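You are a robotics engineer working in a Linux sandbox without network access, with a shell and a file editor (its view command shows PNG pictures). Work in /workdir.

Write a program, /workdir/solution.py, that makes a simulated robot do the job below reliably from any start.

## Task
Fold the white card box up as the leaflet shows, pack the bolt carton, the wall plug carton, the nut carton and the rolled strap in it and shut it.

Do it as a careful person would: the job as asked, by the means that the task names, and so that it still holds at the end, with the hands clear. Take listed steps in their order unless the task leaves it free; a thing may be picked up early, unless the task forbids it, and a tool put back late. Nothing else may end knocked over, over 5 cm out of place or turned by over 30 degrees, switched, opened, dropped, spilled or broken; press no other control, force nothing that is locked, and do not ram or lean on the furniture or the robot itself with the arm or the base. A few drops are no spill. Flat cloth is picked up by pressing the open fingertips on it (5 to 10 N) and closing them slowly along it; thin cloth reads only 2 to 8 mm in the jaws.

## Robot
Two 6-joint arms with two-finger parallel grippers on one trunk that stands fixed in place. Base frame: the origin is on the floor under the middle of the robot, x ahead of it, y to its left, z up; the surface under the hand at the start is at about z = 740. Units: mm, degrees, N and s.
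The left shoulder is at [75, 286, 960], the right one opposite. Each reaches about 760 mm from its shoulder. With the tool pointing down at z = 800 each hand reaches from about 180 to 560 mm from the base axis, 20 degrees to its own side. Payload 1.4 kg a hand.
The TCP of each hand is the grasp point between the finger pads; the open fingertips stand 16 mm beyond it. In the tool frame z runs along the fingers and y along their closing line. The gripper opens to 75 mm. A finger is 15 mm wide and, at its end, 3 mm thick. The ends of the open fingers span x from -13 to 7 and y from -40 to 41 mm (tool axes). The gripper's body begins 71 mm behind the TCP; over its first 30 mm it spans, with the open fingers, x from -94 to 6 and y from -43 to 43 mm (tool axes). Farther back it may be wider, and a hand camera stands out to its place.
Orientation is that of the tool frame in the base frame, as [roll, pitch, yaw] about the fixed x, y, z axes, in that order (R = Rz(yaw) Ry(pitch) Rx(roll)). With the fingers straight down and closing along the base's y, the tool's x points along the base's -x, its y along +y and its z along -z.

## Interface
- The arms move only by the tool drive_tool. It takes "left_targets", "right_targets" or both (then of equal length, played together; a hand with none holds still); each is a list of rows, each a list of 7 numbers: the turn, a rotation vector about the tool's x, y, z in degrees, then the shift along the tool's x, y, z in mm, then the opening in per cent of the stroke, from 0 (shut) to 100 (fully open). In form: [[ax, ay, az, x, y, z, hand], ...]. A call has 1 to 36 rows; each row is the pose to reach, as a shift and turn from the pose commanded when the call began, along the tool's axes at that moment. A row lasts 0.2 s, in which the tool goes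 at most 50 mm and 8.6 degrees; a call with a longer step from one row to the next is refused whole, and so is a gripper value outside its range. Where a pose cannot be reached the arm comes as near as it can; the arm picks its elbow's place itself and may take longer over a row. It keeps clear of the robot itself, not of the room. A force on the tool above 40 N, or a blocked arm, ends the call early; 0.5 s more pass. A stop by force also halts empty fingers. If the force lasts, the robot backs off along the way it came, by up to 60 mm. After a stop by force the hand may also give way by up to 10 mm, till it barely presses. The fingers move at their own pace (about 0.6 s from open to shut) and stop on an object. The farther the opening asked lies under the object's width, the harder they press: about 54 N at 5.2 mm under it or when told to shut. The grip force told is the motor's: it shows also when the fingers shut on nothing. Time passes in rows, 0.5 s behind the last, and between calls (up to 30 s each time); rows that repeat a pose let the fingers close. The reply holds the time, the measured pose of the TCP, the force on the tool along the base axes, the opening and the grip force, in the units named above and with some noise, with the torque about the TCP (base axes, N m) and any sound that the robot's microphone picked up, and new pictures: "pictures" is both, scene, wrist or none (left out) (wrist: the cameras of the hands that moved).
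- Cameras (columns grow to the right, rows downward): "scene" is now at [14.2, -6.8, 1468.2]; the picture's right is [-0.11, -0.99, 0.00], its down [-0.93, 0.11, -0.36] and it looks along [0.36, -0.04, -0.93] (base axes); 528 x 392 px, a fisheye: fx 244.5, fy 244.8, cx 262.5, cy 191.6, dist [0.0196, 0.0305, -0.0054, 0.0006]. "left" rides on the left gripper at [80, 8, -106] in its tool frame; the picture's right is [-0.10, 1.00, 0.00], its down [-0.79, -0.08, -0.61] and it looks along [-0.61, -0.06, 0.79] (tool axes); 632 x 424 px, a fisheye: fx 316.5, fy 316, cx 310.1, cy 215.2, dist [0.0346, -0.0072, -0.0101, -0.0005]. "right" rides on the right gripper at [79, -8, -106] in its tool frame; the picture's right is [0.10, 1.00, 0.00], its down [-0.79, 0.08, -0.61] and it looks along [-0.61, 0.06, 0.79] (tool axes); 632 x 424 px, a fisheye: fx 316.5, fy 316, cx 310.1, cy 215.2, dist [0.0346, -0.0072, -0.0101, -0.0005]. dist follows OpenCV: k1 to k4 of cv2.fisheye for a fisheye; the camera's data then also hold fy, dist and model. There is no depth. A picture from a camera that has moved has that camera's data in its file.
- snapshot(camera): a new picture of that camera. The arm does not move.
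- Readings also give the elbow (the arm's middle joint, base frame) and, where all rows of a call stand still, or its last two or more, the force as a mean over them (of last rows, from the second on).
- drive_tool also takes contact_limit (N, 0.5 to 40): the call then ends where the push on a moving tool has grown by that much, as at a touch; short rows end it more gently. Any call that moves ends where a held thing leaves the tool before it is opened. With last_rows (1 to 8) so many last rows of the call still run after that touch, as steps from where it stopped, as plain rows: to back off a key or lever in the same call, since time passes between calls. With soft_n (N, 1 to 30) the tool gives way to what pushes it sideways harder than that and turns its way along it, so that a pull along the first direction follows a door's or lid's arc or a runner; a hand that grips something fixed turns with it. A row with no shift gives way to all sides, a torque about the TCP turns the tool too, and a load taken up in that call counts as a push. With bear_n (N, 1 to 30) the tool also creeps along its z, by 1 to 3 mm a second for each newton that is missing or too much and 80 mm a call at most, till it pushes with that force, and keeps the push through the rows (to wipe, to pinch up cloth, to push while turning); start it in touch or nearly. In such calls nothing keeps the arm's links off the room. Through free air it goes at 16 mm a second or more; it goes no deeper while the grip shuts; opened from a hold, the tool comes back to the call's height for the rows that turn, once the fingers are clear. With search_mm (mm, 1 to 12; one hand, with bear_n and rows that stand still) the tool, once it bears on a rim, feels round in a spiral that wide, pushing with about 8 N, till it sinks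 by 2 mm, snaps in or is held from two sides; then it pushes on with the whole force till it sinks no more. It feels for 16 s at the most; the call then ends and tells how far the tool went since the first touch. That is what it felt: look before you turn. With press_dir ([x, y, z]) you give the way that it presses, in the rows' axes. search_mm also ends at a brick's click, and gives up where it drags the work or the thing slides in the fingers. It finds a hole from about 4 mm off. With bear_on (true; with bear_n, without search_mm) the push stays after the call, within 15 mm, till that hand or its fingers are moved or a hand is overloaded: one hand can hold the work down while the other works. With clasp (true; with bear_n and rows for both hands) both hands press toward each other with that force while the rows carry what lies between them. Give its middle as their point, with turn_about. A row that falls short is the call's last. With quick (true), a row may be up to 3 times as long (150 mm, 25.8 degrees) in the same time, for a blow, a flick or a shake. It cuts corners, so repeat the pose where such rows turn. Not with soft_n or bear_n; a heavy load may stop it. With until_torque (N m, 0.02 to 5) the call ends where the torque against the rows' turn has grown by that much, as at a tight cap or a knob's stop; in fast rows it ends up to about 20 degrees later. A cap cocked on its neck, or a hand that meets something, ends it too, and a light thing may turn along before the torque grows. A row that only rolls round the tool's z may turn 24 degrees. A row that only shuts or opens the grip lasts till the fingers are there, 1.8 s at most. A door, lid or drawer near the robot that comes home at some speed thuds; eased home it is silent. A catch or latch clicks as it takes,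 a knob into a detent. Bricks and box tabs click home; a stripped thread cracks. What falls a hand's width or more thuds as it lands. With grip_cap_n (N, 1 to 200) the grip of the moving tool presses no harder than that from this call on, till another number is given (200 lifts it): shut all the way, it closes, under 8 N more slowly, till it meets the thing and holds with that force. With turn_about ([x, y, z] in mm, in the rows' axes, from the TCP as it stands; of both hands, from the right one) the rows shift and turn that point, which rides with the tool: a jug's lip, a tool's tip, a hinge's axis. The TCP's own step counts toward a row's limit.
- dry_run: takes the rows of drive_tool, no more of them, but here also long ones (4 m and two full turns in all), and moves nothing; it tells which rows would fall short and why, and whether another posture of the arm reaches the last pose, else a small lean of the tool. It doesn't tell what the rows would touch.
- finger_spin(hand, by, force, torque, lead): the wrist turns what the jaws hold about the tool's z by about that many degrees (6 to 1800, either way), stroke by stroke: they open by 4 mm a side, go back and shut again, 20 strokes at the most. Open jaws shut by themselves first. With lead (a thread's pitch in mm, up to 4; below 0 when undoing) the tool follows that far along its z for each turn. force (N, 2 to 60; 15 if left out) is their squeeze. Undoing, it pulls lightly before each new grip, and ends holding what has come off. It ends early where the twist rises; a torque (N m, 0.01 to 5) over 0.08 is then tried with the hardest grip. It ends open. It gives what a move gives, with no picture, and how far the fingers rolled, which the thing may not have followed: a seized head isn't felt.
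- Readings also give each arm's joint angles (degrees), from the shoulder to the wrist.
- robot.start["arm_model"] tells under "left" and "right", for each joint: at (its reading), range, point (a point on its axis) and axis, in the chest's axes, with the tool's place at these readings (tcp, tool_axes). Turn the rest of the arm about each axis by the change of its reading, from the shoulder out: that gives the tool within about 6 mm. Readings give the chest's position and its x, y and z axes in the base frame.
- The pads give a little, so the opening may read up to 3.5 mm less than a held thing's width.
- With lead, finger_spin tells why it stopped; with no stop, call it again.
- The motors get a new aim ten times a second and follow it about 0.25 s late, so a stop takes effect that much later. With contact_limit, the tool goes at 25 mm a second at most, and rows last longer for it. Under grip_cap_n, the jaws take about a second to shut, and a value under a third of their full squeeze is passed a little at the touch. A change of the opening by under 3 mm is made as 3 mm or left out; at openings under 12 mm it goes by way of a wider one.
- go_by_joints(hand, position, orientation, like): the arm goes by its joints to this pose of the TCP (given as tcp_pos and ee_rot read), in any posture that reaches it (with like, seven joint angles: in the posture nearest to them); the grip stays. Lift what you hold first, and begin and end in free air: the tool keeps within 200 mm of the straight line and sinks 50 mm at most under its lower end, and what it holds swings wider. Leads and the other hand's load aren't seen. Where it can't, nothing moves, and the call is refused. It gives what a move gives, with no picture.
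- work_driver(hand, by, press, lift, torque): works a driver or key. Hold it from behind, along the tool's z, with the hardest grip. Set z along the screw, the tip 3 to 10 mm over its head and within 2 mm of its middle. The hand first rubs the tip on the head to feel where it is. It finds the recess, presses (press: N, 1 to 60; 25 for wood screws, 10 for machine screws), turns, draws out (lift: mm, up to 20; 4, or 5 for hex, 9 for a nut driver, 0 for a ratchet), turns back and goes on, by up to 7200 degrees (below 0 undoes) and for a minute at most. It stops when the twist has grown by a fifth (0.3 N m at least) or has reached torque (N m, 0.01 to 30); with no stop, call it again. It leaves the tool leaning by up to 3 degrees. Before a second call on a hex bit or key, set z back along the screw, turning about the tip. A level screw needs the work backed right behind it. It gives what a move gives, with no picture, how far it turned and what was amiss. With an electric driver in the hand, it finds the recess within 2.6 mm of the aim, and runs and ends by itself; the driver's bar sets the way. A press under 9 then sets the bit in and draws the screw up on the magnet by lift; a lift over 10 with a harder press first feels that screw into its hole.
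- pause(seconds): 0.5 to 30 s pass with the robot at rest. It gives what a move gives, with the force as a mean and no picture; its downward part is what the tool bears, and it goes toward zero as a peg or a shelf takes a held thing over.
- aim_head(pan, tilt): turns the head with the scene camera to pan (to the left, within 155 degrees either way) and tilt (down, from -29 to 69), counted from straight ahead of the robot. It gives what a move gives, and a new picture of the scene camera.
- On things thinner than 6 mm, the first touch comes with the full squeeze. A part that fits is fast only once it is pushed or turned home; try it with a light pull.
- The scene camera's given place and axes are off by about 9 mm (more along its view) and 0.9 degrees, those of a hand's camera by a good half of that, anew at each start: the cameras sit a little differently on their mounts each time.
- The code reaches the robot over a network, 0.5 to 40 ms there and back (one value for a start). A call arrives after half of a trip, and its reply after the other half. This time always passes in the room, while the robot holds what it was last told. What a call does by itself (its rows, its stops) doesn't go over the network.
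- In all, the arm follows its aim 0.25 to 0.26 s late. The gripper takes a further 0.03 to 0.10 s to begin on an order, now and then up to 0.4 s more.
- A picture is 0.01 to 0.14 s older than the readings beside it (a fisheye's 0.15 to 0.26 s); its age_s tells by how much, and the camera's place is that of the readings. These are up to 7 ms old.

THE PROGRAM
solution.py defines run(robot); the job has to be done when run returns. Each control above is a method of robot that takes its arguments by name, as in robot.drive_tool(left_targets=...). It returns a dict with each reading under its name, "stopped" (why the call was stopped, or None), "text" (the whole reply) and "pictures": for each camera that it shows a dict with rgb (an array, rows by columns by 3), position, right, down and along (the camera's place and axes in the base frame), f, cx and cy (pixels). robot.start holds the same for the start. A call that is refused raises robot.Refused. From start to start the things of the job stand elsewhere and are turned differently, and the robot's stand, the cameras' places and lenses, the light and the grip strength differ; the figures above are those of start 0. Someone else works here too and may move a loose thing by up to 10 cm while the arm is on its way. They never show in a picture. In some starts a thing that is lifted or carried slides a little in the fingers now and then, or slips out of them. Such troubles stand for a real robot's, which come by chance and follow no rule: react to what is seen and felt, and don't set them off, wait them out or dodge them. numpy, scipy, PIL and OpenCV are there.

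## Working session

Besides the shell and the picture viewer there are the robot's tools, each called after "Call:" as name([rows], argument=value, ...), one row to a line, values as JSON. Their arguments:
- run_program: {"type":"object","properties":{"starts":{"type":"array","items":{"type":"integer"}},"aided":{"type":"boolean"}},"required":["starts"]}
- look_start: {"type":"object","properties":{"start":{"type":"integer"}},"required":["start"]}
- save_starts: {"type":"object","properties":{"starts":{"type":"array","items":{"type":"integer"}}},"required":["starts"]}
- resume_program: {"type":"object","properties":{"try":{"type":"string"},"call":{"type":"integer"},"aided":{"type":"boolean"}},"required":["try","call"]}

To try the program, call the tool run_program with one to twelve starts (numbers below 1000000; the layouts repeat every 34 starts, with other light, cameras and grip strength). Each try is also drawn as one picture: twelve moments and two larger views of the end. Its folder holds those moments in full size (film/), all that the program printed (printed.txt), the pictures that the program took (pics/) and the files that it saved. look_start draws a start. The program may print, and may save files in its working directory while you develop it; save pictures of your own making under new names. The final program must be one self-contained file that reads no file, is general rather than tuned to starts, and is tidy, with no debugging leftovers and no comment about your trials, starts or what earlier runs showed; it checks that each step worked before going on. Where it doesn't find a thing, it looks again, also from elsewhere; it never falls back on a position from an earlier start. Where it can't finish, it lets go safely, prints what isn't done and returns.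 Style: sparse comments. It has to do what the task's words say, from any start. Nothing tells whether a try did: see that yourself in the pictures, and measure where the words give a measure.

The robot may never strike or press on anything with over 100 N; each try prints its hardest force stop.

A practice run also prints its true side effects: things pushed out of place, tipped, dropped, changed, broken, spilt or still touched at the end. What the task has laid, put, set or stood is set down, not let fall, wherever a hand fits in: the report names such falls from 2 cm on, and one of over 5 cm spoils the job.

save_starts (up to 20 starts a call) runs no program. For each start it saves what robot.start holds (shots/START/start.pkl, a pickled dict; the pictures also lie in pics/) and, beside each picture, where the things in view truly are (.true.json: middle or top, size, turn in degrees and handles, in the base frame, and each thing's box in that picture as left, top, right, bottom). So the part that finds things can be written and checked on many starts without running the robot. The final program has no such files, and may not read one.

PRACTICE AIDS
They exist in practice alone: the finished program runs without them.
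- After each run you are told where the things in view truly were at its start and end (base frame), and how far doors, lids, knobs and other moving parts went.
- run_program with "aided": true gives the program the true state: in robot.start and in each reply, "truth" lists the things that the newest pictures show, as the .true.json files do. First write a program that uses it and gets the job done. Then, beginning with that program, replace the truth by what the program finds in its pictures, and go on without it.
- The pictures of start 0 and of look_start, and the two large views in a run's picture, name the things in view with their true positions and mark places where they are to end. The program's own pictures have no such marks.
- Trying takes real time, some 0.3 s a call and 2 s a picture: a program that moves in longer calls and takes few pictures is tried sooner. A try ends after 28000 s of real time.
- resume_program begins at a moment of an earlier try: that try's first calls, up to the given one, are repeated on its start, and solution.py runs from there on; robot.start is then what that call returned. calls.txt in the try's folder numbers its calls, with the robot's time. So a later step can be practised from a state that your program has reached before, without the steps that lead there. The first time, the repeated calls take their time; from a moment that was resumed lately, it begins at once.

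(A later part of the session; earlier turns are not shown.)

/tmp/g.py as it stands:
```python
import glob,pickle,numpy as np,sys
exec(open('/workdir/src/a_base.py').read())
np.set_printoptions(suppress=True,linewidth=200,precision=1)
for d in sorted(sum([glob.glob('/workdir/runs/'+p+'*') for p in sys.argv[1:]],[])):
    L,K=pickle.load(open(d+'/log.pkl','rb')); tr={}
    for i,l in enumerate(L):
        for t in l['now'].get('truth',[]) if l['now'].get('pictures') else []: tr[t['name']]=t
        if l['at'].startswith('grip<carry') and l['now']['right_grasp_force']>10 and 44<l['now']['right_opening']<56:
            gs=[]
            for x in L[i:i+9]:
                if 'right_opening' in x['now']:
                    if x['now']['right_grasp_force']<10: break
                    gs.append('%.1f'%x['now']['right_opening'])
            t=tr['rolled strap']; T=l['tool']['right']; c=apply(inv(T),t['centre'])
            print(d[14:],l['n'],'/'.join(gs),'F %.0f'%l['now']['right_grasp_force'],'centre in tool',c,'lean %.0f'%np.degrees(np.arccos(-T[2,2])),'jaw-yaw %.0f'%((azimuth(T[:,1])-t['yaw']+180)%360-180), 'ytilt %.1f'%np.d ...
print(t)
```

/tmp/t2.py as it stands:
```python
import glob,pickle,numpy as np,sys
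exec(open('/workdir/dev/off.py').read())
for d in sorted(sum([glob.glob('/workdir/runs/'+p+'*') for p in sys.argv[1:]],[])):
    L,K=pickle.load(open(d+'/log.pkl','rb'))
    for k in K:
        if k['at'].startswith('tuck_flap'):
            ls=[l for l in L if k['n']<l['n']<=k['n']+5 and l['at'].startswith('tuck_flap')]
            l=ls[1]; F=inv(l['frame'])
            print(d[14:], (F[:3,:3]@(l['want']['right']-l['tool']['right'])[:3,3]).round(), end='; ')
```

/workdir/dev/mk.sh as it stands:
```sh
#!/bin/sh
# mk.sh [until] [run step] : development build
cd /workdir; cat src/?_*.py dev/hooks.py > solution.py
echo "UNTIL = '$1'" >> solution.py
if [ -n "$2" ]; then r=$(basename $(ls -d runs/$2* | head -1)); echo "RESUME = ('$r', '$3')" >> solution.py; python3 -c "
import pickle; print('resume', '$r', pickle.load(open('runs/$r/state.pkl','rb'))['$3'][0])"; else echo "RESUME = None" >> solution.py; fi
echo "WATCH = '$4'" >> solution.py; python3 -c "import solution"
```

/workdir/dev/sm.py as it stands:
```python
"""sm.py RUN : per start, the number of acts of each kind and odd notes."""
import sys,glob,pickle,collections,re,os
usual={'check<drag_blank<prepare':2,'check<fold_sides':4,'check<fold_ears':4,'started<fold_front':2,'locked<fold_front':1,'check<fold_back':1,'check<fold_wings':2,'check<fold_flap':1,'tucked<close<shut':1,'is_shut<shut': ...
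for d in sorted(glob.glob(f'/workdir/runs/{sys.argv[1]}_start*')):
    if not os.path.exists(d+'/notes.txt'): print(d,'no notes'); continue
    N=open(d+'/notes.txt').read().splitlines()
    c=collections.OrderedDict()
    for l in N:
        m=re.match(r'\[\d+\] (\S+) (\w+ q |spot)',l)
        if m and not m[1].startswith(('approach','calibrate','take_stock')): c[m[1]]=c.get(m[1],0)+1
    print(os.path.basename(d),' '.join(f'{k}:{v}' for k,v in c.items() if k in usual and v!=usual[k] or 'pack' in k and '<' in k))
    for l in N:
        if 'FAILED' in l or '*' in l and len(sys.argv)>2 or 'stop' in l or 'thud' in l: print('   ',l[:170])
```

Call:
resume_program(try="080_start70", call=391, aided=true)

```text
start 70: the program ran to its end; ended at 976 s after 50 calls; force stops 0; side effects: strap coil was dropped, not set down; rolled strap was let fall 9 cm into its place; picture: runs/086_start70/film.png
truly, at the start (base frame, mm): white card box middle [378.0, 232.0, 741.0], turned 1.0 degrees; bolt carton middle [556.0, -107.0, 763.0], turned -96.0 degrees; white card box inside top [378.0, 233.0, 743.0], turned 1.0 degrees; wall plug carton middle [481.0, -119.0, 763.0], turned -96.0 degrees; nut carton middle [415.0, -61.0, 763.0], turned -96.0 degrees; rolled strap middle [346.0, -128.0, 763.0], turned -96.0 degrees; wax tin middle [370.0, -265.0, 761.0], turned -90.0 degrees; fittings board middle [451.0, -95.0, 746.0], turned -96.0 degrees; white card box left front ear middle [251.0, 127.0, 741.0], turned to -0.0 degrees (shut 90.0, open 0.0); white card box front wall middle [379.0, 128.0, 741.0], turned to -0.0 degrees (shut 90.0, open 0.0); white card box wall top middle [380.0, 99.0, 741.0], turned to -0.0 degrees (shut 90.0, open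 0.0); wax pad middle [330.0, -338.0, 750.0], turned -90.0 degrees; white card box left side middle [250.0, 230.0, 741.0], turned to -0.0 degrees (shut 90.0, open 0.0); white card box inner wall middle [380.0, 69.0, 741.0], turned to -0.0 degrees (shut 90.0, open 0.0); white card box left back ear middle [248.0, 332.0, 741.0], turned to 0.0 degrees (shut 90.0, open 0.0); wax tin lid middle [370.0, -410.0, 746.0], turned -90.0 degrees
truly, at the end (base frame, mm): bolt carton middle [473.0, -140.0, 763.0], turned -98.0 degrees; wall plug carton middle [435.0, -130.0, 763.0], turned -98.0 degrees; nut carton middle [410.0, -64.0, 763.0], turned -115.0 degrees; rolled strap middle [507.0, 47.0, 751.0], turned 171.0 degrees; white card box lid middle [420.0, 157.0, 792.0], turned to 94.5 degrees (shut 90.0, open 0.0); white card box back wall middle [419.0, 228.0, 768.0], turned to 87.7 degrees (shut 90.0, open 0.0); white card box left lid wing middle [323.0, 154.0, 771.0], turned to 88.0 degrees (shut 90.0, open 0.0); white card box wall top middle [422.0, 77.0, 795.0], turned to 84.9 degrees (shut 90.0, open 0.0); white card box left side middle [319.0, 149.0, 768.0], turned to 89.7 degrees (shut 90.0, open 0.0); white card box right side middle [522.0, 152.0, 768.0], turned to 89.7 degrees (shut 90.0, open 0.0); white card box lid flap middle [421.0, 85.0, 767.0], turned to 85.3 degrees (shut 90.0, open 0.0); white card box inner wall middle [422.0, 81.0, 769.0], turned to 94.3 degrees (shut 90.0, open 0.0); white card box front wall middle [422.0, 73.0, 768.0], turned to 89.5 degrees (shut 90.0, open 0.0); wax tin lid middle [370.0, -410.0, 746.0], turned -90.0 degrees; wax pad middle [330.0, -338.0, 750.0], turned -90.0 degrees; fittings box leaflet middle [681.0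, 295.0, 883.0], turned -89.0 degrees
truly, parts that move: white card box left front ear turns from 90 (shut) to 0 (open) degrees: -0 at the start, -0 to 90 on the way, 89.6 at the end; white card box front wall turns from 90 (shut) to 0 (open) degrees: -0 at the start, -0 to 90.1 on the way, 89.5 at the end; white card box wall top turns from 90 (shut) to 0 (open) degrees: -0 at the start, -0 to 85.8 on the way, 84.9 at the end; white card box left side turns from 90 (shut) to 0 (open) degrees: -0 at the start, -0 to 89.7 on the way, 89.7 at the end; white card box inner wall turns from 90 (shut) to 0 (open) degrees: -0 at the start, -0 to 94.7 on the way, 94.3 at the end; white card box left back ear turns from 90 (shut) to 0 (open) degrees: 0 at the start, 0 to 90.8 on the way, 89.7 at the end; white card box back wall turns from 90 (shut) to 0 (open) degrees: 87.1 at the start, 49.2 to 87.9 on the way, 87.7 at the end; white card box lid flap turns from 90 (shut) to 0 (open) degrees: 51.5 at the start, 23 to 102.8 on the way, 85.3 at the end
```

```bash
cd /workdir && cut -c1-190 runs/086_start70/notes.txt | head -20; sh dev/mk.sh; TRUE=1 python3 dev/fake.py 2 6 7 11 14 15 2>&1 | cut -c1-200 | tail -20
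```

```text
[398] is_shut<shut<exp s q 22 0.61 [438 167   7   0] err [-13.4  16.6   2.8   0. ] wall=90 top=88(86) inner=92 back=58(50)* lid=43(52)* flap=49(48) ns=89(89) nfe=87 nbe=88(88) nw=83(85) fs=9
[402] is_shut<shut<exp ls q 50 0.48 [439 166   6   0] err [-12.   16.2   2.1   0. ] back=50(50) lid=53(52)
[406] approach<take_wall<seize rs q 45 0.43 [441 166   7   0] err [-10.   15.8   2.7   0. ]
[413] close<shut<exp rs q 38 0.39 [409 166   5   0] err [-11.5  13.9   2.6  -0. ]
[423] tuck_flap<close<shut rs q 24 0.42 [409 169   4   0] err [-11.6  16.9   2.2  -0. ] back=89(86) lid=63(66) nw=83(87)
[429] tuck_flap<close<shut rs q 25 0.45 [407 169   4   0] err [-14.   16.1   2.7   0. ] back=91(87) lid=73(83)* flap=100(93)* nw=83(88)
[431]   !! press_lid<close<shut stopped in row 14 (left hand): the held thing left the tool; the commanded pose is now the measured one
[438] is_shut<shut<exp s q 15 0.81 [408 167   3   0] err [-12.6  16.5   1.9   0. ] back=88(88) lid=92(94) flap=87(85) nw=83(88)
[441] is_shut<shut<exp l q 21 0.55 [409 164   3   0] err [-12.4  13.6   1.6   0. ] nw=83(88)
layout 2 260.0: all steps done
   fold_ear<fold_ears left gap=11
   pick_up<carry<pack right block=1
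   grip<pick_up<carry right block=1
layout 6 310.0: all steps done
   pick_up<carry<pack right block=2
   grip<pick_up<carry right block=2
layout 7 260.0: all steps done
   pick_up<carry<pack right block=2
   grip<pick_up<carry right block=2
layout 11 310.0: all steps done
   pick_up<carry<pack right block=2
   grip<pick_up<carry right block=2
layout 14 260.0: all steps done
   pick_up<carry<pack right block=1
   grip<pick_up<carry right block=2
layout 15 260.0: all steps done
   pick_up<carry<pack right block=1
   grip<pick_up<carry right block=1
```

Call:
run_program(starts=[40,41,45,48,49,51,52,53,56,57], aided=true)

```text
start 40: the program ran to its end; ended at 865 s after 393 calls; force stops 1, the hardest at 40 N; side effects: none; picture: runs/087_start40/film.png
truly, at the start (base frame, mm): white card box middle [445.0, 88.0, 741.0], turned -9.0 degrees; bolt carton middle [628.0, -236.0, 763.0], turned -100.0 degrees; white card box inside top [445.0, 90.0, 743.0], turned -9.0 degrees; wall plug carton middle [553.0, -243.0, 763.0], turned -100.0 degrees; nut carton middle [490.0, -182.0, 763.0], turned -100.0 degrees; rolled strap middle [417.0, -246.0, 763.0], turned -100.0 degrees; white card box left side middle [318.0, 107.0, 741.0], turned to -0.0 degrees (shut 90.0, open 0.0); white card box left front ear middle [303.0, 5.0, 741.0], turned to -0.0 degrees (shut 90.0, open 0.0); white card box left back ear middle [333.0, 208.0, 741.0], turned to 0.0 degrees (shut 90.0, open 0.0); white card box front wall middle [429.0, -14.0, 741.0], turned to -0.0 degrees (shut 90.0, open 0.0); white card box wall top middle [425.0, -44.0, 741.0], turned to -0.0 degrees (shut 90.0, open 0.0); wax tin middle [420.0, -415.0, 761.0], turned -90.0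 degrees; white card box inner wall middle [421.0, -73.0, 741.0], turned to -0.0 degrees (shut 90.0, open 0.0); white card box back wall middle [460.0, 190.0, 741.0], turned to -0.0 degrees (shut 90.0, open 0.0); fittings board middle [525.0, -218.0, 746.0], turned -100.0 degrees; white card box left lid wing middle [359.0, 308.0, 741.0], turned to 0.0 degrees (shut 90.0, open 0.0)
truly, at the end (base frame, mm): wax pad middle [380.0, -488.0, 750.0], turned -90.0 degrees; wax tin lid middle [420.0, -560.0, 746.0], turned -90.0 degrees; wax tin middle [420.0, -415.0, 761.0], turned -90.0 degrees; white card box back wall middle [415.0, 229.0, 768.0], turned to 89.3 degrees (shut 90.0, open 0.0); white card box left lid wing middle [321.0, 150.0, 772.0], turned to 88.0 degrees (shut 90.0, open 0.0); white card box lid middle [419.0, 158.0, 793.0], turned to 92.2 degrees (shut 90.0, open 0.0); white card box left side middle [317.0, 147.0, 768.0], turned to 89.5 degrees (shut 90.0, open 0.0); duster middle [620.0, -496.0, 762.0], its own corners [[696.0, -574.0, 741.0], [727.0, -462.0, 743.0], [573.0, -438.0, 741.0], [548.0, -629.0, 741.0]], 28% lying open; white card box right side middle [521.0, 158.0, 768.0], turned to 89.4 degrees (shut 90.0, open 0.0); fittings board middle [525.0, -218.0, 746.0], turned -100.0 degrees
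truly, parts that move: white card box left side turns from 90 (shut) to 0 (open) degrees: -0 at the start, -0 to 137.1 on the way, 89.5 at the end; white card box left front ear turns from 90 (shut) to 0 (open) degrees: -0 at the start, -5 to 151.7 on the way, 89.6 at the end; white card box left back ear turns from 90 (shut) to 0 (open) degrees: 0 at the start, -5 to 152.2 on the way, 90.9 at the end; white card box front wall turns from 90 (shut) to 0 (open) degrees: -0 at the start, -4.9 to 90.5 on the way, 89.5 at the end; white card box wall top turns from 90 (shut) to 0 (open) degrees: -0 at the start, -0.1 to 97.3 on the way, 85.7 at the end; white card box inner wall turns from 90 (shut) to 0 (open) degrees: -0 at the start, -0 to 110.2 on the way, 93.5 at the end; white card box back wall turns from 90 (shut) to 0 (open) degrees: -0 at the start, -1.3 to 90.5 on the way, 89.3 at the end; white card box left lid wing turns from 90 (shut) to 0 (open) degrees: 0 at the start, 0 to 145 on the way, 88 at the end
all steps done

start 41: the program ran to its end; ended at 861 s after 392 calls; force stops 1, the hardest at 40 N; side effects: none; picture: runs/087_start41/film.png
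truly, at the start (base frame, mm): white card box middle [402.0, 169.0, 741.0], turned -14.0 degrees; bolt carton middle [536.0, -152.0, 763.0], turned -93.0 degrees; white card box inside top [402.0, 171.0, 743.0], turned -14.0 degrees; wall plug carton middle [462.0, -168.0, 763.0], turned -93.0 degrees; nut carton middle [393.0, -114.0, 763.0], turned -93.0 degrees; rolled strap middle [328.0, -185.0, 763.0], turned -93.0 degrees; fittings board middle [431.0, -146.0, 746.0], turned -93.0 degrees; wax tin middle [370.0, -365.0, 761.0], turned -90.0 degrees; white card box left side middle [277.0, 201.0, 741.0], turned to -0.0 degrees (shut 90.0, open 0.0); white card box left front ear middle [252.0, 102.0, 741.0], turned to -0.0 degrees (shut 90.0, open 0.0); white card box front wall middle [376.0, 69.0, 741.0], turned to -0.0 degrees (shut 90.0, open 0.0); white card box wall top middle [368.0, 40.0, 741.0], turned to -0.0 degrees (shut 90.0, open 0.0); white card box inner wall middle [361.0, 12.0, 741.0], turned to -0.0 degrees (shut 90.0, open 0.0); white card box left back ear middle [303.0, 301.0, 741.0], turned to 0.0 degrees (shut 90.0, open 0.0); wax pad middle [330.0, -438.0, 750.0], turned -90.0 degrees; white card box back wall middle [427.0, 269.0, 741.0], turned to -0.0 degrees (shut 90.0, open 0.0)
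truly, at the end (base frame, mm): wax tin lid middle [370.0, -510.0, 746.0], turned -90.0 degrees; wax pad middle [330.0, -438.0, 750.0], turned -90.0 degrees; wax tin middle [370.0, -365.0, 761.0], turned -90.0 degrees; duster middle [570.0, -446.0, 762.0], its own corners [[646.0, -524.0, 741.0], [677.0, -412.0, 743.0], [523.0, -388.0, 741.0], [498.0, -579.0, 741.0]], 28% lying open; white card box back wall middle [397.0, 250.0, 768.0], turned to 87.8 degrees (shut 90.0, open 0.0); white card box left lid wing middle [308.0, 166.0, 773.0], turned to 88.0 degrees (shut 90.0, open 0.0); white card box lid middle [405.0, 180.0, 794.0], turned to 92.9 degrees (shut 90.0, open 0.0); white card box left side middle [305.0, 162.0, 768.0], turned to 89.4 degrees (shut 90.0, open 0.0); white card box right side middle [507.0, 184.0, 768.0], turned to 89.4 degrees (shut 90.0, open 0.0); fittings board middle [431.0, -146.0, 746.0], turned -93.0 degrees
truly, parts that move: white card box left side turns from 90 (shut) to 0 (open) degrees: -0 at the start, -0 to 138.8 on the way, 89.4 at the end; white card box left front ear turns from 90 (shut) to 0 (open) degrees: -0 at the start, -8.5 to 151.7 on the way, 89.6 at the end; white card box front wall turns from 90 (shut) to 0 (open) degrees: -0 at the start, -4.2 to 90.5 on the way, 89.5 at the end; white card box wall top turns from 90 (shut) to 0 (open) degrees: -0 at the start, -0.1 to 97.2 on the way, 86.4 at the end; white card box inner wall turns from 90 (shut) to 0 (open) degrees: -0 at the start, -0 to 109.4 on the way, 92.8 at the end; white card box left back ear turns from 90 (shut) to 0 (open) degrees: 0 at the start, -8.5 to 152.2 on the way, 89.7 at the end; white card box back wall turns from 90 (shut) to 0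 (open) degrees: -0 at the start, -1.4 to 90.5 on the way, 87.8 at the end; white card box left lid wing turns from 90 (shut) to 0 (open) degrees: 0 at the start, 0 to 144.9 on the way, 88 at the end
all steps done

start 45: the program ran to its end; ended at 844 s after 390 calls; force stops 0; side effects: none; picture: runs/087_start45/film.png
truly, at the start (base frame, mm): white card box middle [474.0, 171.0, 741.0], turned 0.0 degrees; bolt carton middle [597.0, -144.0, 763.0], turned -74.0 degrees; white card box inside top [474.0, 173.0, 743.0], turned 0.0 degrees; wall plug carton middle [533.0, -184.0, 763.0], turned -74.0 degrees; nut carton middle [450.0, -156.0, 763.0], turned -74.0 degrees; rolled strap middle [412.0, -245.0, 763.0], turned -74.0 degrees; fittings board middle [497.0, -173.0, 746.0], turned -74.0 degrees; white card box left side middle [346.0, 171.0, 741.0], turned to 0.0 degrees (shut 90.0, open 0.0); white card box left front ear middle [346.0, 68.0, 741.0], turned to -0.0 degrees (shut 90.0, open 0.0); wax tin middle [420.0, -365.0, 761.0], turned -90.0 degrees; white card box left back ear middle [345.0, 273.0, 741.0], turned to 0.0 degrees (shut 90.0, open 0.0); white card box front wall middle [474.0, 68.0, 741.0], turned to -0.0 degrees (shut 90.0, open 0.0); white card box inner wall middle [475.0, 9.0, 741.0], turned to -0.0 degrees (shut 90.0, open 0.0); white card box wall top middle [474.0, 38.0, 741.0], turned to -0.0 degrees (shut 90.0, open 0.0); wax pad middle [380.0, -438.0, 750.0], turned -90.0 degrees; white card box back wall middle [473.0, 274.0, 741.0], turned to -0.0 degrees (shut 90.0, open 0.0)
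truly, at the end (base frame, mm): wax pad middle [380.0, -438.0, 750.0], turned -90.0 degrees; wax tin lid middle [420.0, -510.0, 746.0], turned -90.0 degrees; wax tin middle [420.0, -365.0, 761.0], turned -90.0 degrees; white card box back wall middle [403.0, 250.0, 768.0], turned to 87.6 degrees (shut 90.0, open 0.0); duster middle [620.0, -446.0, 762.0], its own corners [[696.0, -524.0, 741.0], [727.0, -412.0, 743.0], [573.0, -388.0, 741.0], [548.0, -579.0, 741.0]], 28% lying open; white card box left lid wing middle [313.0, 167.0, 774.0], turned to 88.0 degrees (shut 90.0, open 0.0); white card box lid middle [410.0, 180.0, 794.0], turned to 92.9 degrees (shut 90.0, open 0.0); white card box left side middle [309.0, 163.0, 768.0], turned to 89.4 degrees (shut 90.0, open 0.0); fittings board middle [497.0, -173.0, 746.0], turned -74.0 degrees; white card box right side middle [512.0, 183.0, 768.0], turned to 89.4 degrees (shut 90.0, open 0.0)
truly, parts that move: white card box left side turns from 90 (shut) to 0 (open) degrees: 0 at the start, 0 to 137.1 on the way, 89.4 at the end; white card box left front ear turns from 90 (shut) to 0 (open) degrees: -0 at the start, -5.1 to 152 on the way, 89.6 at the end; white card box left back ear turns from 90 (shut) to 0 (open) degrees: 0 at the start, -5.1 to 152.2 on the way, 89.5 at the end; white card box front wall turns from 90 (shut) to 0 (open) degrees: -0 at the start, -4.9 to 90.5 on the way, 89.5 at the end; white card box inner wall turns from 90 (shut) to 0 (open) degrees: -0 at the start, -0.1 to 109.2 on the way, 92.6 at the end; white card box wall top turns from 90 (shut) to 0 (open) degrees: -0 at the start, -0.2 to 97.2 on the way, 86.7 at the end; white card box back wall turns from 90 (shut) to 0 (open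) degrees: -0 at the start, -1.3 to 90.5 on the way, 87.6 at the end; white card box left lid wing turns from 90 (shut) to 0 (open) degrees: 0 at the start, 0 to 144.8 on the way, 88 at the end
all steps done

start 48: the program ran to its end; ended at 819 s after 372 calls; force stops 0; side effects: none; picture: runs/087_start48/film.png
truly, at the start (base frame, mm): white card box middle [433.0, 188.0, 741.0], turned -3.0 degrees; bolt carton middle [385.0, -138.0, 763.0], turned 90.0 degrees; white card box inside top [433.0, 190.0, 743.0], turned -3.0 degrees; wall plug carton middle [457.0, -118.0, 763.0], turned 90.0 degrees; nut carton middle [530.0, -168.0, 763.0], turned 90.0 degrees; rolled strap middle [590.0, -92.0, 763.0], turned 90.0 degrees; wax tin lid middle [370.0, -460.0, 746.0], turned -90.0 degrees; wax pad middle [330.0, -388.0, 750.0], turned -90.0 degrees; white card box left front ear middle [300.0, 92.0, 741.0], turned to -0.0 degrees (shut 90.0, open 0.0); white card box left side middle [305.0, 195.0, 741.0], turned to 0.0 degrees (shut 90.0, open 0.0); white card box front wall middle [428.0, 85.0, 741.0], turned to -0.0 degrees (shut 90.0, open 0.0); white card box wall top middle [426.0, 55.0, 741.0], turned to -0.0 degrees (shut 90.0, open 0.0); white card box inner wall middle [425.0, 26.0, 741.0], turned to -0.0 degrees (shut 90.0, open 0.0); wax tin middle [370.0, -315.0, 761.0], turned -90.0 degrees; white card box left back ear middle [310.0, 297.0, 741.0], turned to 0.0 degrees (shut 90.0, open 0.0); white card box back wall middle [438.0, 291.0, 741.0], turned to -0.0 degrees (shut 90.0, open 0.0)
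truly, at the end (base frame, mm): wax tin lid middle [370.0, -460.0, 746.0], turned -90.0 degrees; wax pad middle [330.0, -388.0, 750.0], turned -90.0 degrees; wax tin middle [370.0, -315.0, 761.0], turned -90.0 degrees; white card box back wall middle [401.0, 246.0, 768.0], turned to 89.2 degrees (shut 90.0, open 0.0); duster middle [570.0, -396.0, 762.0], its own corners [[646.0, -474.0, 741.0], [677.0, -362.0, 743.0], [523.0, -338.0, 741.0], [498.0, -529.0, 741.0]], 28% lying open; white card box left lid wing middle [312.0, 161.0, 773.0], turned to 88.0 degrees (shut 90.0, open 0.0); white card box lid middle [409.0, 175.0, 793.0], turned to 91.8 degrees (shut 90.0, open 0.0); white card box left side middle [308.0, 158.0, 768.0], turned to 89.4 degrees (shut 90.0, open 0.0); white card box right side middle [511.0, 181.0, 768.0], turned to 89.4 degrees (shut 90.0, open 0.0)
truly, parts that move: white card box left front ear turns from 90 (shut) to 0 (open) degrees: -0 at the start, -9.5 to 152.2 on the way, 89.6 at the end; white card box left side turns from 90 (shut) to 0 (open) degrees: 0 at the start, 0 to 139.2 on the way, 89.4 at the end; white card box front wall turns from 90 (shut) to 0 (open) degrees: -0 at the start, -3.6 to 90.5 on the way, 89.5 at the end; white card box wall top turns from 90 (shut) to 0 (open) degrees: -0 at the start, -0.3 to 97.1 on the way, 85.7 at the end; white card box inner wall turns from 90 (shut) to 0 (open) degrees: -0 at the start, -0 to 109.3 on the way, 93.5 at the end; white card box left back ear turns from 90 (shut) to 0 (open) degrees: 0 at the start, -9.5 to 151.9 on the way, 91.2 at the end; white card box back wall turns from 90 (shut) to 0 (open) degrees: -0 at the start, -1.4 to 90.5 on the way, 89.2 at the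 end; white card box left lid wing turns from 90 (shut) to 0 (open) degrees: 0 at the start, 0 to 144.4 on the way, 88 at the end
all steps done

start 49: the program ran to its end; ended at 858 s after 391 calls; force stops 0; side effects: none; picture: runs/087_start49/film.png
truly, at the start (base frame, mm): white card box middle [404.0, 123.0, 741.0], turned -14.0 degrees; bolt carton middle [548.0, -298.0, 763.0], turned 172.0 degrees; white card box inside top [404.0, 125.0, 743.0], turned -14.0 degrees; wall plug carton middle [538.0, -222.0, 763.0], turned 172.0 degrees; nut carton middle [597.0, -158.0, 763.0], turned 172.0 degrees; rolled strap middle [531.0, -87.0, 763.0], turned 172.0 degrees; white card box left side middle [280.0, 154.0, 741.0], turned to -0.0 degrees (shut 90.0, open 0.0); white card box left front ear middle [255.0, 54.0, 741.0], turned to -0.0 degrees (shut 90.0, open 0.0); white card box front wall middle [379.0, 23.0, 741.0], turned to -0.0 degrees (shut 90.0, open 0.0); white card box wall top middle [372.0, -6.0, 741.0], turned to -0.0 degrees (shut 90.0, open 0.0); white card box left back ear middle [304.0, 253.0, 741.0], turned to 0.0 degrees (shut 90.0, open 0.0); white card box inner wall middle [365.0, -35.0, 741.0], turned to -0.0 degrees (shut 90.0, open 0.0); white card box back wall middle [429.0, 223.0, 741.0], turned to -0.0 degrees (shut 90.0, open 0.0); wax pad middle [330.0, -438.0, 750.0], turned -90.0 degrees; white card box right side middle [529.0, 92.0, 741.0], turned to 0.0 degrees (shut 90.0, open 0.0); wax tin lid middle [370.0, -510.0, 746.0], turned -90.0 degrees
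truly, at the end (base frame, mm): wax tin lid middle [370.0, -510.0, 746.0], turned -90.0 degrees; wax pad middle [330.0, -438.0, 750.0], turned -90.0 degrees; wax tin middle [370.0, -365.0, 761.0], turned -90.0 degrees; white card box back wall middle [411.0, 238.0, 768.0], turned to 87.7 degrees (shut 90.0, open 0.0); duster middle [570.0, -446.0, 762.0], its own corners [[646.0, -524.0, 741.0], [677.0, -412.0, 743.0], [523.0, -388.0, 741.0], [498.0, -579.0, 741.0]], 28% lying open; white card box left lid wing middle [319.0, 157.0, 773.0], turned to 88.0 degrees (shut 90.0, open 0.0); white card box lid middle [416.0, 167.0, 793.0], turned to 93.1 degrees (shut 90.0, open 0.0); white card box left side middle [315.0, 153.0, 768.0], turned to 89.4 degrees (shut 90.0, open 0.0); white card box right side middle [518.0, 168.0, 768.0], turned to 89.4 degrees (shut 90.0, open 0.0)
truly, parts that move: white card box left side turns from 90 (shut) to 0 (open) degrees: -0 at the start, -0 to 138.4 on the way, 89.4 at the end; white card box left front ear turns from 90 (shut) to 0 (open) degrees: -0 at the start, -7.7 to 151.4 on the way, 89.6 at the end; white card box front wall turns from 90 (shut) to 0 (open) degrees: -0 at the start, -4.4 to 91.1 on the way, 89.5 at the end; white card box wall top turns from 90 (shut) to 0 (open) degrees: -0 at the start, -0.2 to 93.7 on the way, 84.1 at the end; white card box left back ear turns from 90 (shut) to 0 (open) degrees: 0 at the start, -7.7 to 152.3 on the way, 89.7 at the end; white card box inner wall turns from 90 (shut) to 0 (open) degrees: -0 at the start, -1.4 to 109.7 on the way, 95.1 at the end; white card box back wall turns from 90 (shut) to 0 (open) degrees: -0 at the start, -1.4 to 90.5 on the way, 87.7 at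 the end; white card box right side turns from 90 (shut) to 0 (open) degrees: 0 at the start, 0 to 139.7 on the way, 89.4 at the end
all steps done

start 51: the program ran to its end; ended at 856 s after 379 calls; force stops 0; side effects: none; picture: runs/087_start51/film.png
truly, at the start (base frame, mm): white card box middle [378.0, 173.0, 741.0], turned 0.0 degrees; bolt carton middle [559.0, -213.0, 763.0], turned -97.0 degrees; white card box inside top [378.0, 175.0, 743.0], turned 0.0 degrees; wall plug carton middle [484.0, -224.0, 763.0], turned -97.0 degrees; nut carton middle [418.0, -166.0, 763.0], turned -97.0 degrees; rolled strap middle [349.0, -234.0, 763.0], turned -97.0 degrees; fittings board middle [454.0, -201.0, 746.0], turned -97.0 degrees; wax tin middle [370.0, -365.0, 761.0], turned -90.0 degrees; white card box left front ear middle [251.0, 69.0, 741.0], turned to -0.0 degrees (shut 90.0, open 0.0); white card box left side middle [250.0, 172.0, 741.0], turned to -0.0 degrees (shut 90.0, open 0.0); white card box front wall middle [379.0, 70.0, 741.0], turned to -0.0 degrees (shut 90.0, open 0.0); white card box wall top middle [379.0, 40.0, 741.0], turned to -0.0 degrees (shut 90.0, open 0.0); white card box inner wall middle [379.0, 11.0, 741.0], turned to -0.0 degrees (shut 90.0, open 0.0); wax pad middle [330.0, -438.0, 750.0], turned -90.0 degrees; white card box left back ear middle [249.0, 275.0, 741.0], turned to 0.0 degrees (shut 90.0, open 0.0); wax tin lid middle [370.0, -510.0, 746.0], turned -90.0 degrees
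truly, at the end (base frame, mm): wax tin lid middle [370.0, -510.0, 746.0], turned -90.0 degrees; wax pad middle [330.0, -438.0, 750.0], turned -90.0 degrees; wax tin middle [370.0, -365.0, 761.0], turned -90.0 degrees; duster middle [570.0, -446.0, 762.0], its own corners [[646.0, -524.0, 741.0], [677.0, -412.0, 743.0], [523.0, -388.0, 741.0], [498.0, -579.0, 741.0]], 28% lying open; white card box back wall middle [407.0, 254.0, 768.0], turned to 88.9 degrees (shut 90.0, open 0.0); white card box left lid wing middle [318.0, 169.0, 774.0], turned to 88.0 degrees (shut 90.0, open 0.0); fittings board middle [454.0, -201.0, 746.0], turned -97.0 degrees; white card box lid middle [415.0, 183.0, 794.0], turned to 91.7 degrees (shut 90.0, open 0.0); white card box left side middle [314.0, 165.0, 768.0], turned to 89.3 degrees (shut 90.0, open 0.0); white card box right side middle [517.0, 189.0, 768.0], turned to 89.3 degrees (shut 90.0, open 0.0)
truly, parts that move: white card box left front ear turns from 90 (shut) to 0 (open) degrees: -0 at the start, -10.1 to 151.6 on the way, 89.6 at the end; white card box left side turns from 90 (shut) to 0 (open) degrees: -0 at the start, -0 to 139.5 on the way, 89.3 at the end; white card box front wall turns from 90 (shut) to 0 (open) degrees: -0 at the start, -4.8 to 90.5 on the way, 89.5 at the end; white card box wall top turns from 90 (shut) to 0 (open) degrees: -0 at the start, -0.2 to 97.4 on the way, 86.3 at the end; white card box inner wall turns from 90 (shut) to 0 (open) degrees: -0 at the start, -0 to 109.2 on the way, 92.9 at the end; white card box left back ear turns from 90 (shut) to 0 (open) degrees: 0 at the start, -10.1 to 151.9 on the way, 90.3 at the end; white card box lid flap turns from 90 (shut) to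 0 (open) degrees: 0 at the start, -10.2 to 109 on the way, 88.3 at the end; white card box left lid wing turns from 90 (shut) to 0 (open) degrees: 0 at the start, 0 to 145.6 on the way, 88 at the end
all steps done

start 52: the program ran to its end; ended at 857 s after 396 calls; force stops 0; side effects: none; picture: runs/087_start52/film.png
truly, at the start (base frame, mm): white card box middle [462.0, 156.0, 741.0], turned 19.0 degrees; bolt carton middle [630.0, -174.0, 763.0], turned -86.0 degrees; white card box inside top [462.0, 158.0, 743.0], turned 19.0 degrees; wall plug carton middle [559.0, -199.0, 763.0], turned -86.0 degrees; nut carton middle [484.0, -155.0, 763.0], turned -86.0 degrees; rolled strap middle [428.0, -234.0, 763.0], turned -86.0 degrees; white card box left side middle [341.0, 116.0, 741.0], turned to 0.0 degrees (shut 90.0, open 0.0); white card box left front ear middle [373.0, 18.0, 741.0], turned to -0.0 degrees (shut 90.0, open 0.0); white card box left back ear middle [308.0, 213.0, 741.0], turned to 0.0 degrees (shut 90.0, open 0.0); white card box front wall middle [495.0, 58.0, 741.0], turned to -0.0 degrees (shut 90.0, open 0.0); white card box wall top middle [504.0, 30.0, 741.0], turned to -0.0 degrees (shut 90.0, open 0.0); white card box back wall middle [429.0, 254.0, 741.0], turned to -0.0 degrees (shut 90.0, open 0.0); white card box inner wall middle [514.0, 2.0, 741.0], turned to -0.0 degrees (shut 90.0, open 0.0); white card box left lid wing middle [286.0, 313.0, 741.0], turned to 0.0 degrees (shut 90.0, open 0.0); white card box lid middle [398.0, 347.0, 741.0], turned to -0.0 degrees (shut 90.0, open 0.0); white card box right side middle [584.0, 197.0, 741.0], turned to 0.0 degrees (shut 90.0, open 0.0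)
truly, at the end (base frame, mm): wax pad middle [380.0, -438.0, 750.0], turned -90.0 degrees; wax tin lid middle [420.0, -510.0, 746.0], turned -90.0 degrees; wax tin middle [420.0, -365.0, 761.0], turned -90.0 degrees; white card box back wall middle [403.0, 241.0, 768.0], turned to 88.5 degrees (shut 90.0, open 0.0); white card box left lid wing middle [313.0, 158.0, 773.0], turned to 88.0 degrees (shut 90.0, open 0.0); white card box lid middle [410.0, 170.0, 793.0], turned to 92.7 degrees (shut 90.0, open 0.0); duster middle [620.0, -446.0, 762.0], its own corners [[696.0, -524.0, 741.0], [727.0, -412.0, 743.0], [573.0, -388.0, 741.0], [548.0, -579.0, 741.0]], 28% lying open; white card box left side middle [309.0, 154.0, 768.0], turned to 89.4 degrees (shut 90.0, open 0.0); white card box right side middle [512.0, 173.0, 768.0], turned to 89.4 degrees (shut 90.0, open 0.0)
truly, parts that move: white card box left side turns from 90 (shut) to 0 (open) degrees: 0 at the start, 0 to 140.6 on the way, 89.4 at the end; white card box left front ear turns from 90 (shut) to 0 (open) degrees: -0 at the start, -12.4 to 151.6 on the way, 89.6 at the end; white card box left back ear turns from 90 (shut) to 0 (open) degrees: 0 at the start, -12.4 to 151.7 on the way, 90.6 at the end; white card box front wall turns from 90 (shut) to 0 (open) degrees: -0 at the start, -3.6 to 90.5 on the way, 89.5 at the end; white card box wall top turns from 90 (shut) to 0 (open) degrees: -0 at the start, -0.1 to 97.1 on the way, 85.3 at the end; white card box back wall turns from 90 (shut) to 0 (open) degrees: -0 at the start, -1.4 to 90.5 on the way, 88.5 at the end; white card box inner wall turns from 90 (shut) to 0 (open) degrees: -0 at the start, -0 to 109.4 on the way, 93.9 at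 the end; white card box left lid wing turns from 90 (shut) to 0 (open) degrees: 0 at the start, 0 to 145 on the way, 88 at the end
all steps done

start 53: the program ran to its end; ended at 880 s after 398 calls; force stops 0; side effects: none; picture: runs/087_start53/film.png
truly, at the start (base frame, mm): white card box middle [483.0, 52.0, 741.0], turned -6.0 degrees; bolt carton middle [651.0, -266.0, 763.0], turned -99.0 degrees; white card box inside top [483.0, 53.0, 743.0], turned -6.0 degrees; wall plug carton middle [575.0, -275.0, 763.0], turned -99.0 degrees; nut carton middle [512.0, -215.0, 763.0], turned -99.0 degrees; rolled strap middle [440.0, -280.0, 763.0], turned -99.0 degrees; white card box left side middle [356.0, 65.0, 741.0], turned to 0.0 degrees (shut 90.0, open 0.0); white card box left front ear middle [345.0, -37.0, 741.0], turned to -0.0 degrees (shut 90.0, open 0.0); white card box left back ear middle [367.0, 167.0, 741.0], turned to 0.0 degrees (shut 90.0, open 0.0); white card box front wall middle [472.0, -51.0, 741.0], turned to -0.0 degrees (shut 90.0, open 0.0); wax tin middle [420.0, -415.0, 761.0], turned -90.0 degrees; white card box wall top middle [469.0, -81.0, 741.0], turned to -0.0 degrees (shut 90.0, open 0.0); white card box inner wall middle [465.0, -110.0, 741.0], turned to -0.0 degrees (shut 90.0, open 0.0); white card box back wall middle [494.0, 154.0, 741.0], turned to -0.0 degrees (shut 90.0, open 0.0); wax pad middle [380.0, -488.0, 750.0], turned -90.0 degrees; white card box left lid wing middle [389.0, 268.0, 741.0], turned to 0.0 degrees (shut 90.0, open 0.0)
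truly, at the end (base frame, mm): wax pad middle [380.0, -488.0, 750.0], turned -90.0 degrees; wax tin lid middle [420.0, -560.0, 746.0], turned -90.0 degrees; wax tin middle [420.0, -415.0, 761.0], turned -90.0 degrees; white card box back wall middle [408.0, 240.0, 768.0], turned to 87.8 degrees (shut 90.0, open 0.0); duster middle [620.0, -496.0, 762.0], its own corners [[696.0, -574.0, 741.0], [727.0, -462.0, 743.0], [573.0, -438.0, 741.0], [548.0, -629.0, 741.0]], 28% lying open; white card box left lid wing middle [317.0, 159.0, 773.0], turned to 88.0 degrees (shut 90.0, open 0.0); white card box lid middle [414.0, 170.0, 793.0], turned to 93.0 degrees (shut 90.0, open 0.0); white card box left side middle [313.0, 155.0, 768.0], turned to 89.4 degrees (shut 90.0, open 0.0); fittings board middle [547.0, -250.0, 746.0], turned -99.0 degrees; white card box right side middle [516.0, 171.0, 768.0], turned to 89.4 degrees (shut 90.0, open 0.0)
truly, parts that move: white card box left side turns from 90 (shut) to 0 (open) degrees: 0 at the start, 0 to 135.6 on the way, 89.4 at the end; white card box left front ear turns from 90 (shut) to 0 (open) degrees: -0 at the start, -2.3 to 152 on the way, 89.6 at the end; white card box left back ear turns from 90 (shut) to 0 (open) degrees: 0 at the start, -2.3 to 152.3 on the way, 89.7 at the end; white card box front wall turns from 90 (shut) to 0 (open) degrees: -0 at the start, -4.3 to 90.5 on the way, 89.5 at the end; white card box wall top turns from 90 (shut) to 0 (open) degrees: -0 at the start, -0.1 to 97.4 on the way, 86.3 at the end; white card box inner wall turns from 90 (shut) to 0 (open) degrees: -0 at the start, -0.1 to 109.5 on the way, 92.9 at the end; white card box back wall turns from 90 (shut) to 0 (open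) degrees: -0 at the start, -1.3 to 90.5 on the way, 87.8 at the end; white card box left lid wing turns from 90 (shut) to 0 (open) degrees: 0 at the start, 0 to 145.2 on the way, 88 at the end
all steps done

start 56: the program ran to its end; ended at 862 s after 391 calls; force stops 0; side effects: none; picture: runs/087_start56/film.png
truly, at the start (base frame, mm): white card box middle [442.0, 207.0, 741.0], turned -7.0 degrees; bolt carton middle [435.0, -95.0, 763.0], turned 71.0 degrees; white card box inside top [442.0, 209.0, 743.0], turned -7.0 degrees; wall plug carton middle [511.0, -101.0, 763.0], turned 71.0 degrees; nut carton middle [562.0, -172.0, 763.0], turned 71.0 degrees; rolled strap middle [644.0, -121.0, 763.0], turned 71.0 degrees; wax tin lid middle [370.0, -460.0, 746.0], turned -90.0 degrees; wax pad middle [330.0, -388.0, 750.0], turned -90.0 degrees; white card box left front ear middle [302.0, 121.0, 741.0], turned to -0.0 degrees (shut 90.0, open 0.0); white card box left side middle [315.0, 223.0, 741.0], turned to 0.0 degrees (shut 90.0, open 0.0); wax tin middle [370.0, -315.0, 761.0], turned -90.0 degrees; white card box front wall middle [429.0, 105.0, 741.0], turned to -0.0 degrees (shut 90.0, open 0.0); white card box wall top middle [426.0, 75.0, 741.0], turned to -0.0 degrees (shut 90.0, open 0.0); white card box inner wall middle [422.0, 46.0, 741.0], turned to -0.0 degrees (shut 90.0, open 0.0); duster middle [570.0, -396.0, 762.0], its own corners [[646.0, -474.0, 741.0], [677.0, -362.0, 743.0], [523.0, -338.0, 741.0], [498.0, -529.0, 741.0]], 28% lying open; white card box left back ear middle [327.0, 325.0, 741.0], turned to 0.0 degrees (shut 90.0, open 0.0)
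truly, at the end (base frame, mm): wax tin lid middle [370.0, -460.0, 746.0], turned -90.0 degrees; wax pad middle [330.0, -388.0, 750.0], turned -90.0 degrees; wax tin middle [370.0, -315.0, 761.0], turned -90.0 degrees; white card box back wall middle [405.0, 244.0, 768.0], turned to 89.0 degrees (shut 90.0, open 0.0); duster middle [570.0, -396.0, 762.0], its own corners [[646.0, -474.0, 741.0], [677.0, -362.0, 743.0], [523.0, -338.0, 741.0], [498.0, -529.0, 741.0]], 28% lying open; white card box left lid wing middle [314.0, 163.0, 772.0], turned to 88.0 degrees (shut 90.0, open 0.0); white card box lid middle [411.0, 173.0, 793.0], turned to 92.5 degrees (shut 90.0, open 0.0); white card box left side middle [310.0, 159.0, 768.0], turned to 89.4 degrees (shut 90.0, open 0.0); white card box right side middle [513.0, 176.0, 768.0], turned to 89.4 degrees (shut 90.0, open 0.0)
truly, parts that move: white card box left front ear turns from 90 (shut) to 0 (open) degrees: -0 at the start, -7 to 151.9 on the way, 89.6 at the end; white card box left side turns from 90 (shut) to 0 (open) degrees: 0 at the start, 0 to 138 on the way, 89.4 at the end; white card box front wall turns from 90 (shut) to 0 (open) degrees: -0 at the start, -2 to 90.5 on the way, 89.5 at the end; white card box wall top turns from 90 (shut) to 0 (open) degrees: -0 at the start, -0.3 to 96.8 on the way, 85.6 at the end; white card box inner wall turns from 90 (shut) to 0 (open) degrees: -0 at the start, -1.2 to 109.4 on the way, 93.6 at the end; white card box left back ear turns from 90 (shut) to 0 (open) degrees: 0 at the start, -7 to 151.6 on the way, 91 at the end; white card box left lid wing turns from 90 (shut) to 0 (open) degrees: 0 at the start, 0 to 145.3 on the way, 88 at the end; white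 card box lid flap turns from 90 (shut) to 0 (open) degrees: 0 at the start, -12.9 to 107.6 on the way, 87.6 at the end
all steps done

start 57: the program ran to its end; ended at 854 s after 391 calls; force stops 0; side effects: none; picture: runs/087_start57/film.png
truly, at the start (base frame, mm): white card box middle [379.0, 165.0, 741.0], turned -2.0 degrees; bolt carton middle [469.0, -197.0, 763.0], turned 101.0 degrees; white card box inside top [379.0, 167.0, 743.0], turned -2.0 degrees; wall plug carton middle [536.0, -163.0, 763.0], turned 101.0 degrees; nut carton middle [617.0, -198.0, 763.0], turned 101.0 degrees; rolled strap middle [662.0, -113.0, 763.0], turned 101.0 degrees; wax tin middle [370.0, -315.0, 761.0], turned -90.0 degrees; white card box back wall middle [381.0, 268.0, 741.0], turned to -0.0 degrees (shut 90.0, open 0.0); white card box left side middle [251.0, 168.0, 741.0], turned to -0.0 degrees (shut 90.0, open 0.0); white card box front wall middle [376.0, 62.0, 741.0], turned to -0.0 degrees (shut 90.0, open 0.0); white card box wall top middle [375.0, 32.0, 741.0], turned to -0.0 degrees (shut 90.0, open 0.0); white card box left back ear middle [253.0, 271.0, 741.0], turned to 0.0 degrees (shut 90.0, open 0.0); white card box right side middle [507.0, 162.0, 741.0], turned to 0.0 degrees (shut 90.0, open 0.0); white card box left front ear middle [248.0, 66.0, 741.0], turned to -0.0 degrees (shut 90.0, open 0.0); white card box inner wall middle [374.0, 3.0, 741.0], turned to -0.0 degrees (shut 90.0, open 0.0); white card box right back ear middle [509.0, 264.0, 741.0], turned to 0.0 degrees (shut 90.0, open 0.0)
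truly, at the end (base frame, mm): wax tin lid middle [370.0, -460.0, 746.0], turned -90.0 degrees; wax pad middle [330.0, -388.0, 750.0], turned -90.0 degrees; wax tin middle [370.0, -315.0, 761.0], turned -90.0 degrees; white card box back wall middle [401.0, 244.0, 768.0], turned to 88.2 degrees (shut 90.0, open 0.0); duster middle [570.0, -396.0, 762.0], its own corners [[646.0, -474.0, 741.0], [677.0, -362.0, 743.0], [523.0, -338.0, 741.0], [498.0, -529.0, 741.0]], 28% lying open; white card box left lid wing middle [312.0, 161.0, 773.0], turned to 88.0 degrees (shut 90.0, open 0.0); white card box lid middle [408.0, 174.0, 793.0], turned to 92.7 degrees (shut 90.0, open 0.0); white card box left side middle [308.0, 157.0, 768.0], turned to 89.4 degrees (shut 90.0, open 0.0); white card box right side middle [510.0, 178.0, 768.0], turned to 89.4 degrees (shut 90.0, open 0.0)
truly, parts that move: white card box back wall turns from 90 (shut) to 0 (open) degrees: -0 at the start, -1.4 to 90.5 on the way, 88.2 at the end; white card box left side turns from 90 (shut) to 0 (open) degrees: -0 at the start, -0 to 138.1 on the way, 89.4 at the end; white card box front wall turns from 90 (shut) to 0 (open) degrees: -0 at the start, -5.4 to 90.5 on the way, 89.5 at the end; white card box wall top turns from 90 (shut) to 0 (open) degrees: -0 at the start, -0.2 to 97.3 on the way, 85.7 at the end; white card box left back ear turns from 90 (shut) to 0 (open) degrees: 0 at the start, -7 to 152.4 on the way, 89.9 at the end; white card box right side turns from 90 (shut) to 0 (open) degrees: 0 at the start, 0 to 141.7 on the way, 89.4 at the end; white card box left front ear turns from 90 (shut) to 0 (open) degrees: -0 at the start, -7.1 to 152 on the way, 89.6 at the end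; white card box inner wall turns from 90 (shut) to 0 (open) degrees: -0 at the start, -0 to 109.2 on the way, 93.5 at the end
all steps done
```

```bash
cd /workdir; python3 dev/sm.py 087 | cut -c1-330; grep -h "force on the tool passed" runs/087*/notes.txt | cut -c1-90; python3 /tmp/g.py 087 | head -n -1 | cut -c1-60; python3 /tmp/t2.py 087
```

```text
087_start40 check<fold_sides:5 search_item<pack:5 carry<pack:4 check<pack:6 pull<carry<pack:2 is_shut<shut:2
    [89]   !! hold<fold_sides stopped in row 8 (right hand): the force on the tool passed its limit at 40 N (the readings are from after the stop); the commanded pose is now 
    [309]   !! lower<carry<pack stopped in row 8 (right hand): the force on the tool changed by as much as was asked; the commanded pose now lies on the row's line, as far al
087_start41 check<fold_sides:5 search_item<pack:5 check<pack:5 carry<pack:4 is_shut<shut:2
    [99]   !! hold<fold_sides stopped in row 9 (right hand): the force on the tool passed its limit at 40 N (the readings are from after the stop); the commanded pose is now 
    [352]   !! lower<carry<pack stopped in row 8 (right hand): the force on the tool changed by as much as was asked; the commanded pose now lies on the row's line, as far al
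087_start45 search_item<pack:5 check<pack:6 carry<pack:4 pull<carry<pack:1 is_shut<shut:2
    [178]   !! roll_front<roll<fold_front stopped in row 7 (right hand): the held thing left the tool; the commanded pose is now the measured one
    [313]   !! lower<carry<pack stopped in row 8 (right hand): the force on the tool changed by as much as was asked; the commanded pose now lies on the row's line, as far al
    [378]   !! press_lid<close<shut stopped in row 15 (left hand): the held thing left the tool; the commanded pose is now the measured one
087_start48 check<drag_blank<prepare:1 search_item<pack:5 carry<pack:4 check<pack:6 pull<carry<pack:1 is_shut<shut:2
    [292]   !! lower<carry<pack stopped in row 8 (right hand): the force on the tool changed by as much as was asked; the commanded pose now lies on the row's line, as far al
    [305]   !! lower<carry<pack stopped in row 7 (right hand): the force on the tool changed by as much as was asked; the commanded pose now lies on the row's line, as far al
087_start49 started<fold_front:3 check<fold_wings:3 search_item<pack:5 carry<pack:4 check<pack:5 pull<carry<pack:1 is_shut<shut:2
087_start51 search_item<pack:5 carry<pack:4 check<pack:4 is_shut<shut:4
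    [179]   !! roll_front<roll<fold_front stopped in row 5 (right hand): the held thing left the tool; the commanded pose is now the measured one
087_start52 check<drag_blank<prepare:3 search_item<pack:7 carry<pack:4 check<pack:6 pull<carry<pack:2 is_shut<shut:2
087_start53 search_item<pack:5 check<pack:7 carry<pack:4 pull<carry<pack:2 is_shut<shut:2
    [179]   !! roll_front<roll<fold_front stopped in row 5 (right hand): the held thing left the tool; the commanded pose is now the measured one
087_start56 started<fold_front:3 search_item<pack:5 carry<pack:4 check<pack:6 pull<carry<pack:2 is_shut<shut:2
    [185]   !! roll_front<roll<fold_front stopped in row 7 (right hand): the held thing left the tool; the commanded pose is now the measured one
087_start57 search_item<pack:5 carry<pack:4 check<pack:7 pull<carry<pack:2 is_shut<shut:2
    [289]   !! lower<carry<pack stopped in row 8 (right hand): the force on the tool changed by as much as was asked; the commanded pose now lies on the row's line, as far al
    [323]   !! lower<carry<pack stopped in row 8 (right hand): the force on the tool changed by as much as was asked; the commanded pose now lies on the row's line, as far al
    [351]   !! lower<carry<pack stopped in row 8 (right hand): the force on the tool changed by as much as was asked; the commanded pose now lies on the row's line, as far al
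[89]   !! hold<fold_sides stopped in row 8 (right hand): the force on the tool passed its 
[99]   !! hold<fold_sides stopped in row 9 (right hand): the force on the tool passed its 
087_start40 [ 4. -0.  0.]; Traceback (most recent call last):
  File "/tmp/t2.py", line 8, in <module>
    l=ls[1]; F=inv(l['frame'])
      ~~^^^
IndexError: list index out of range
```

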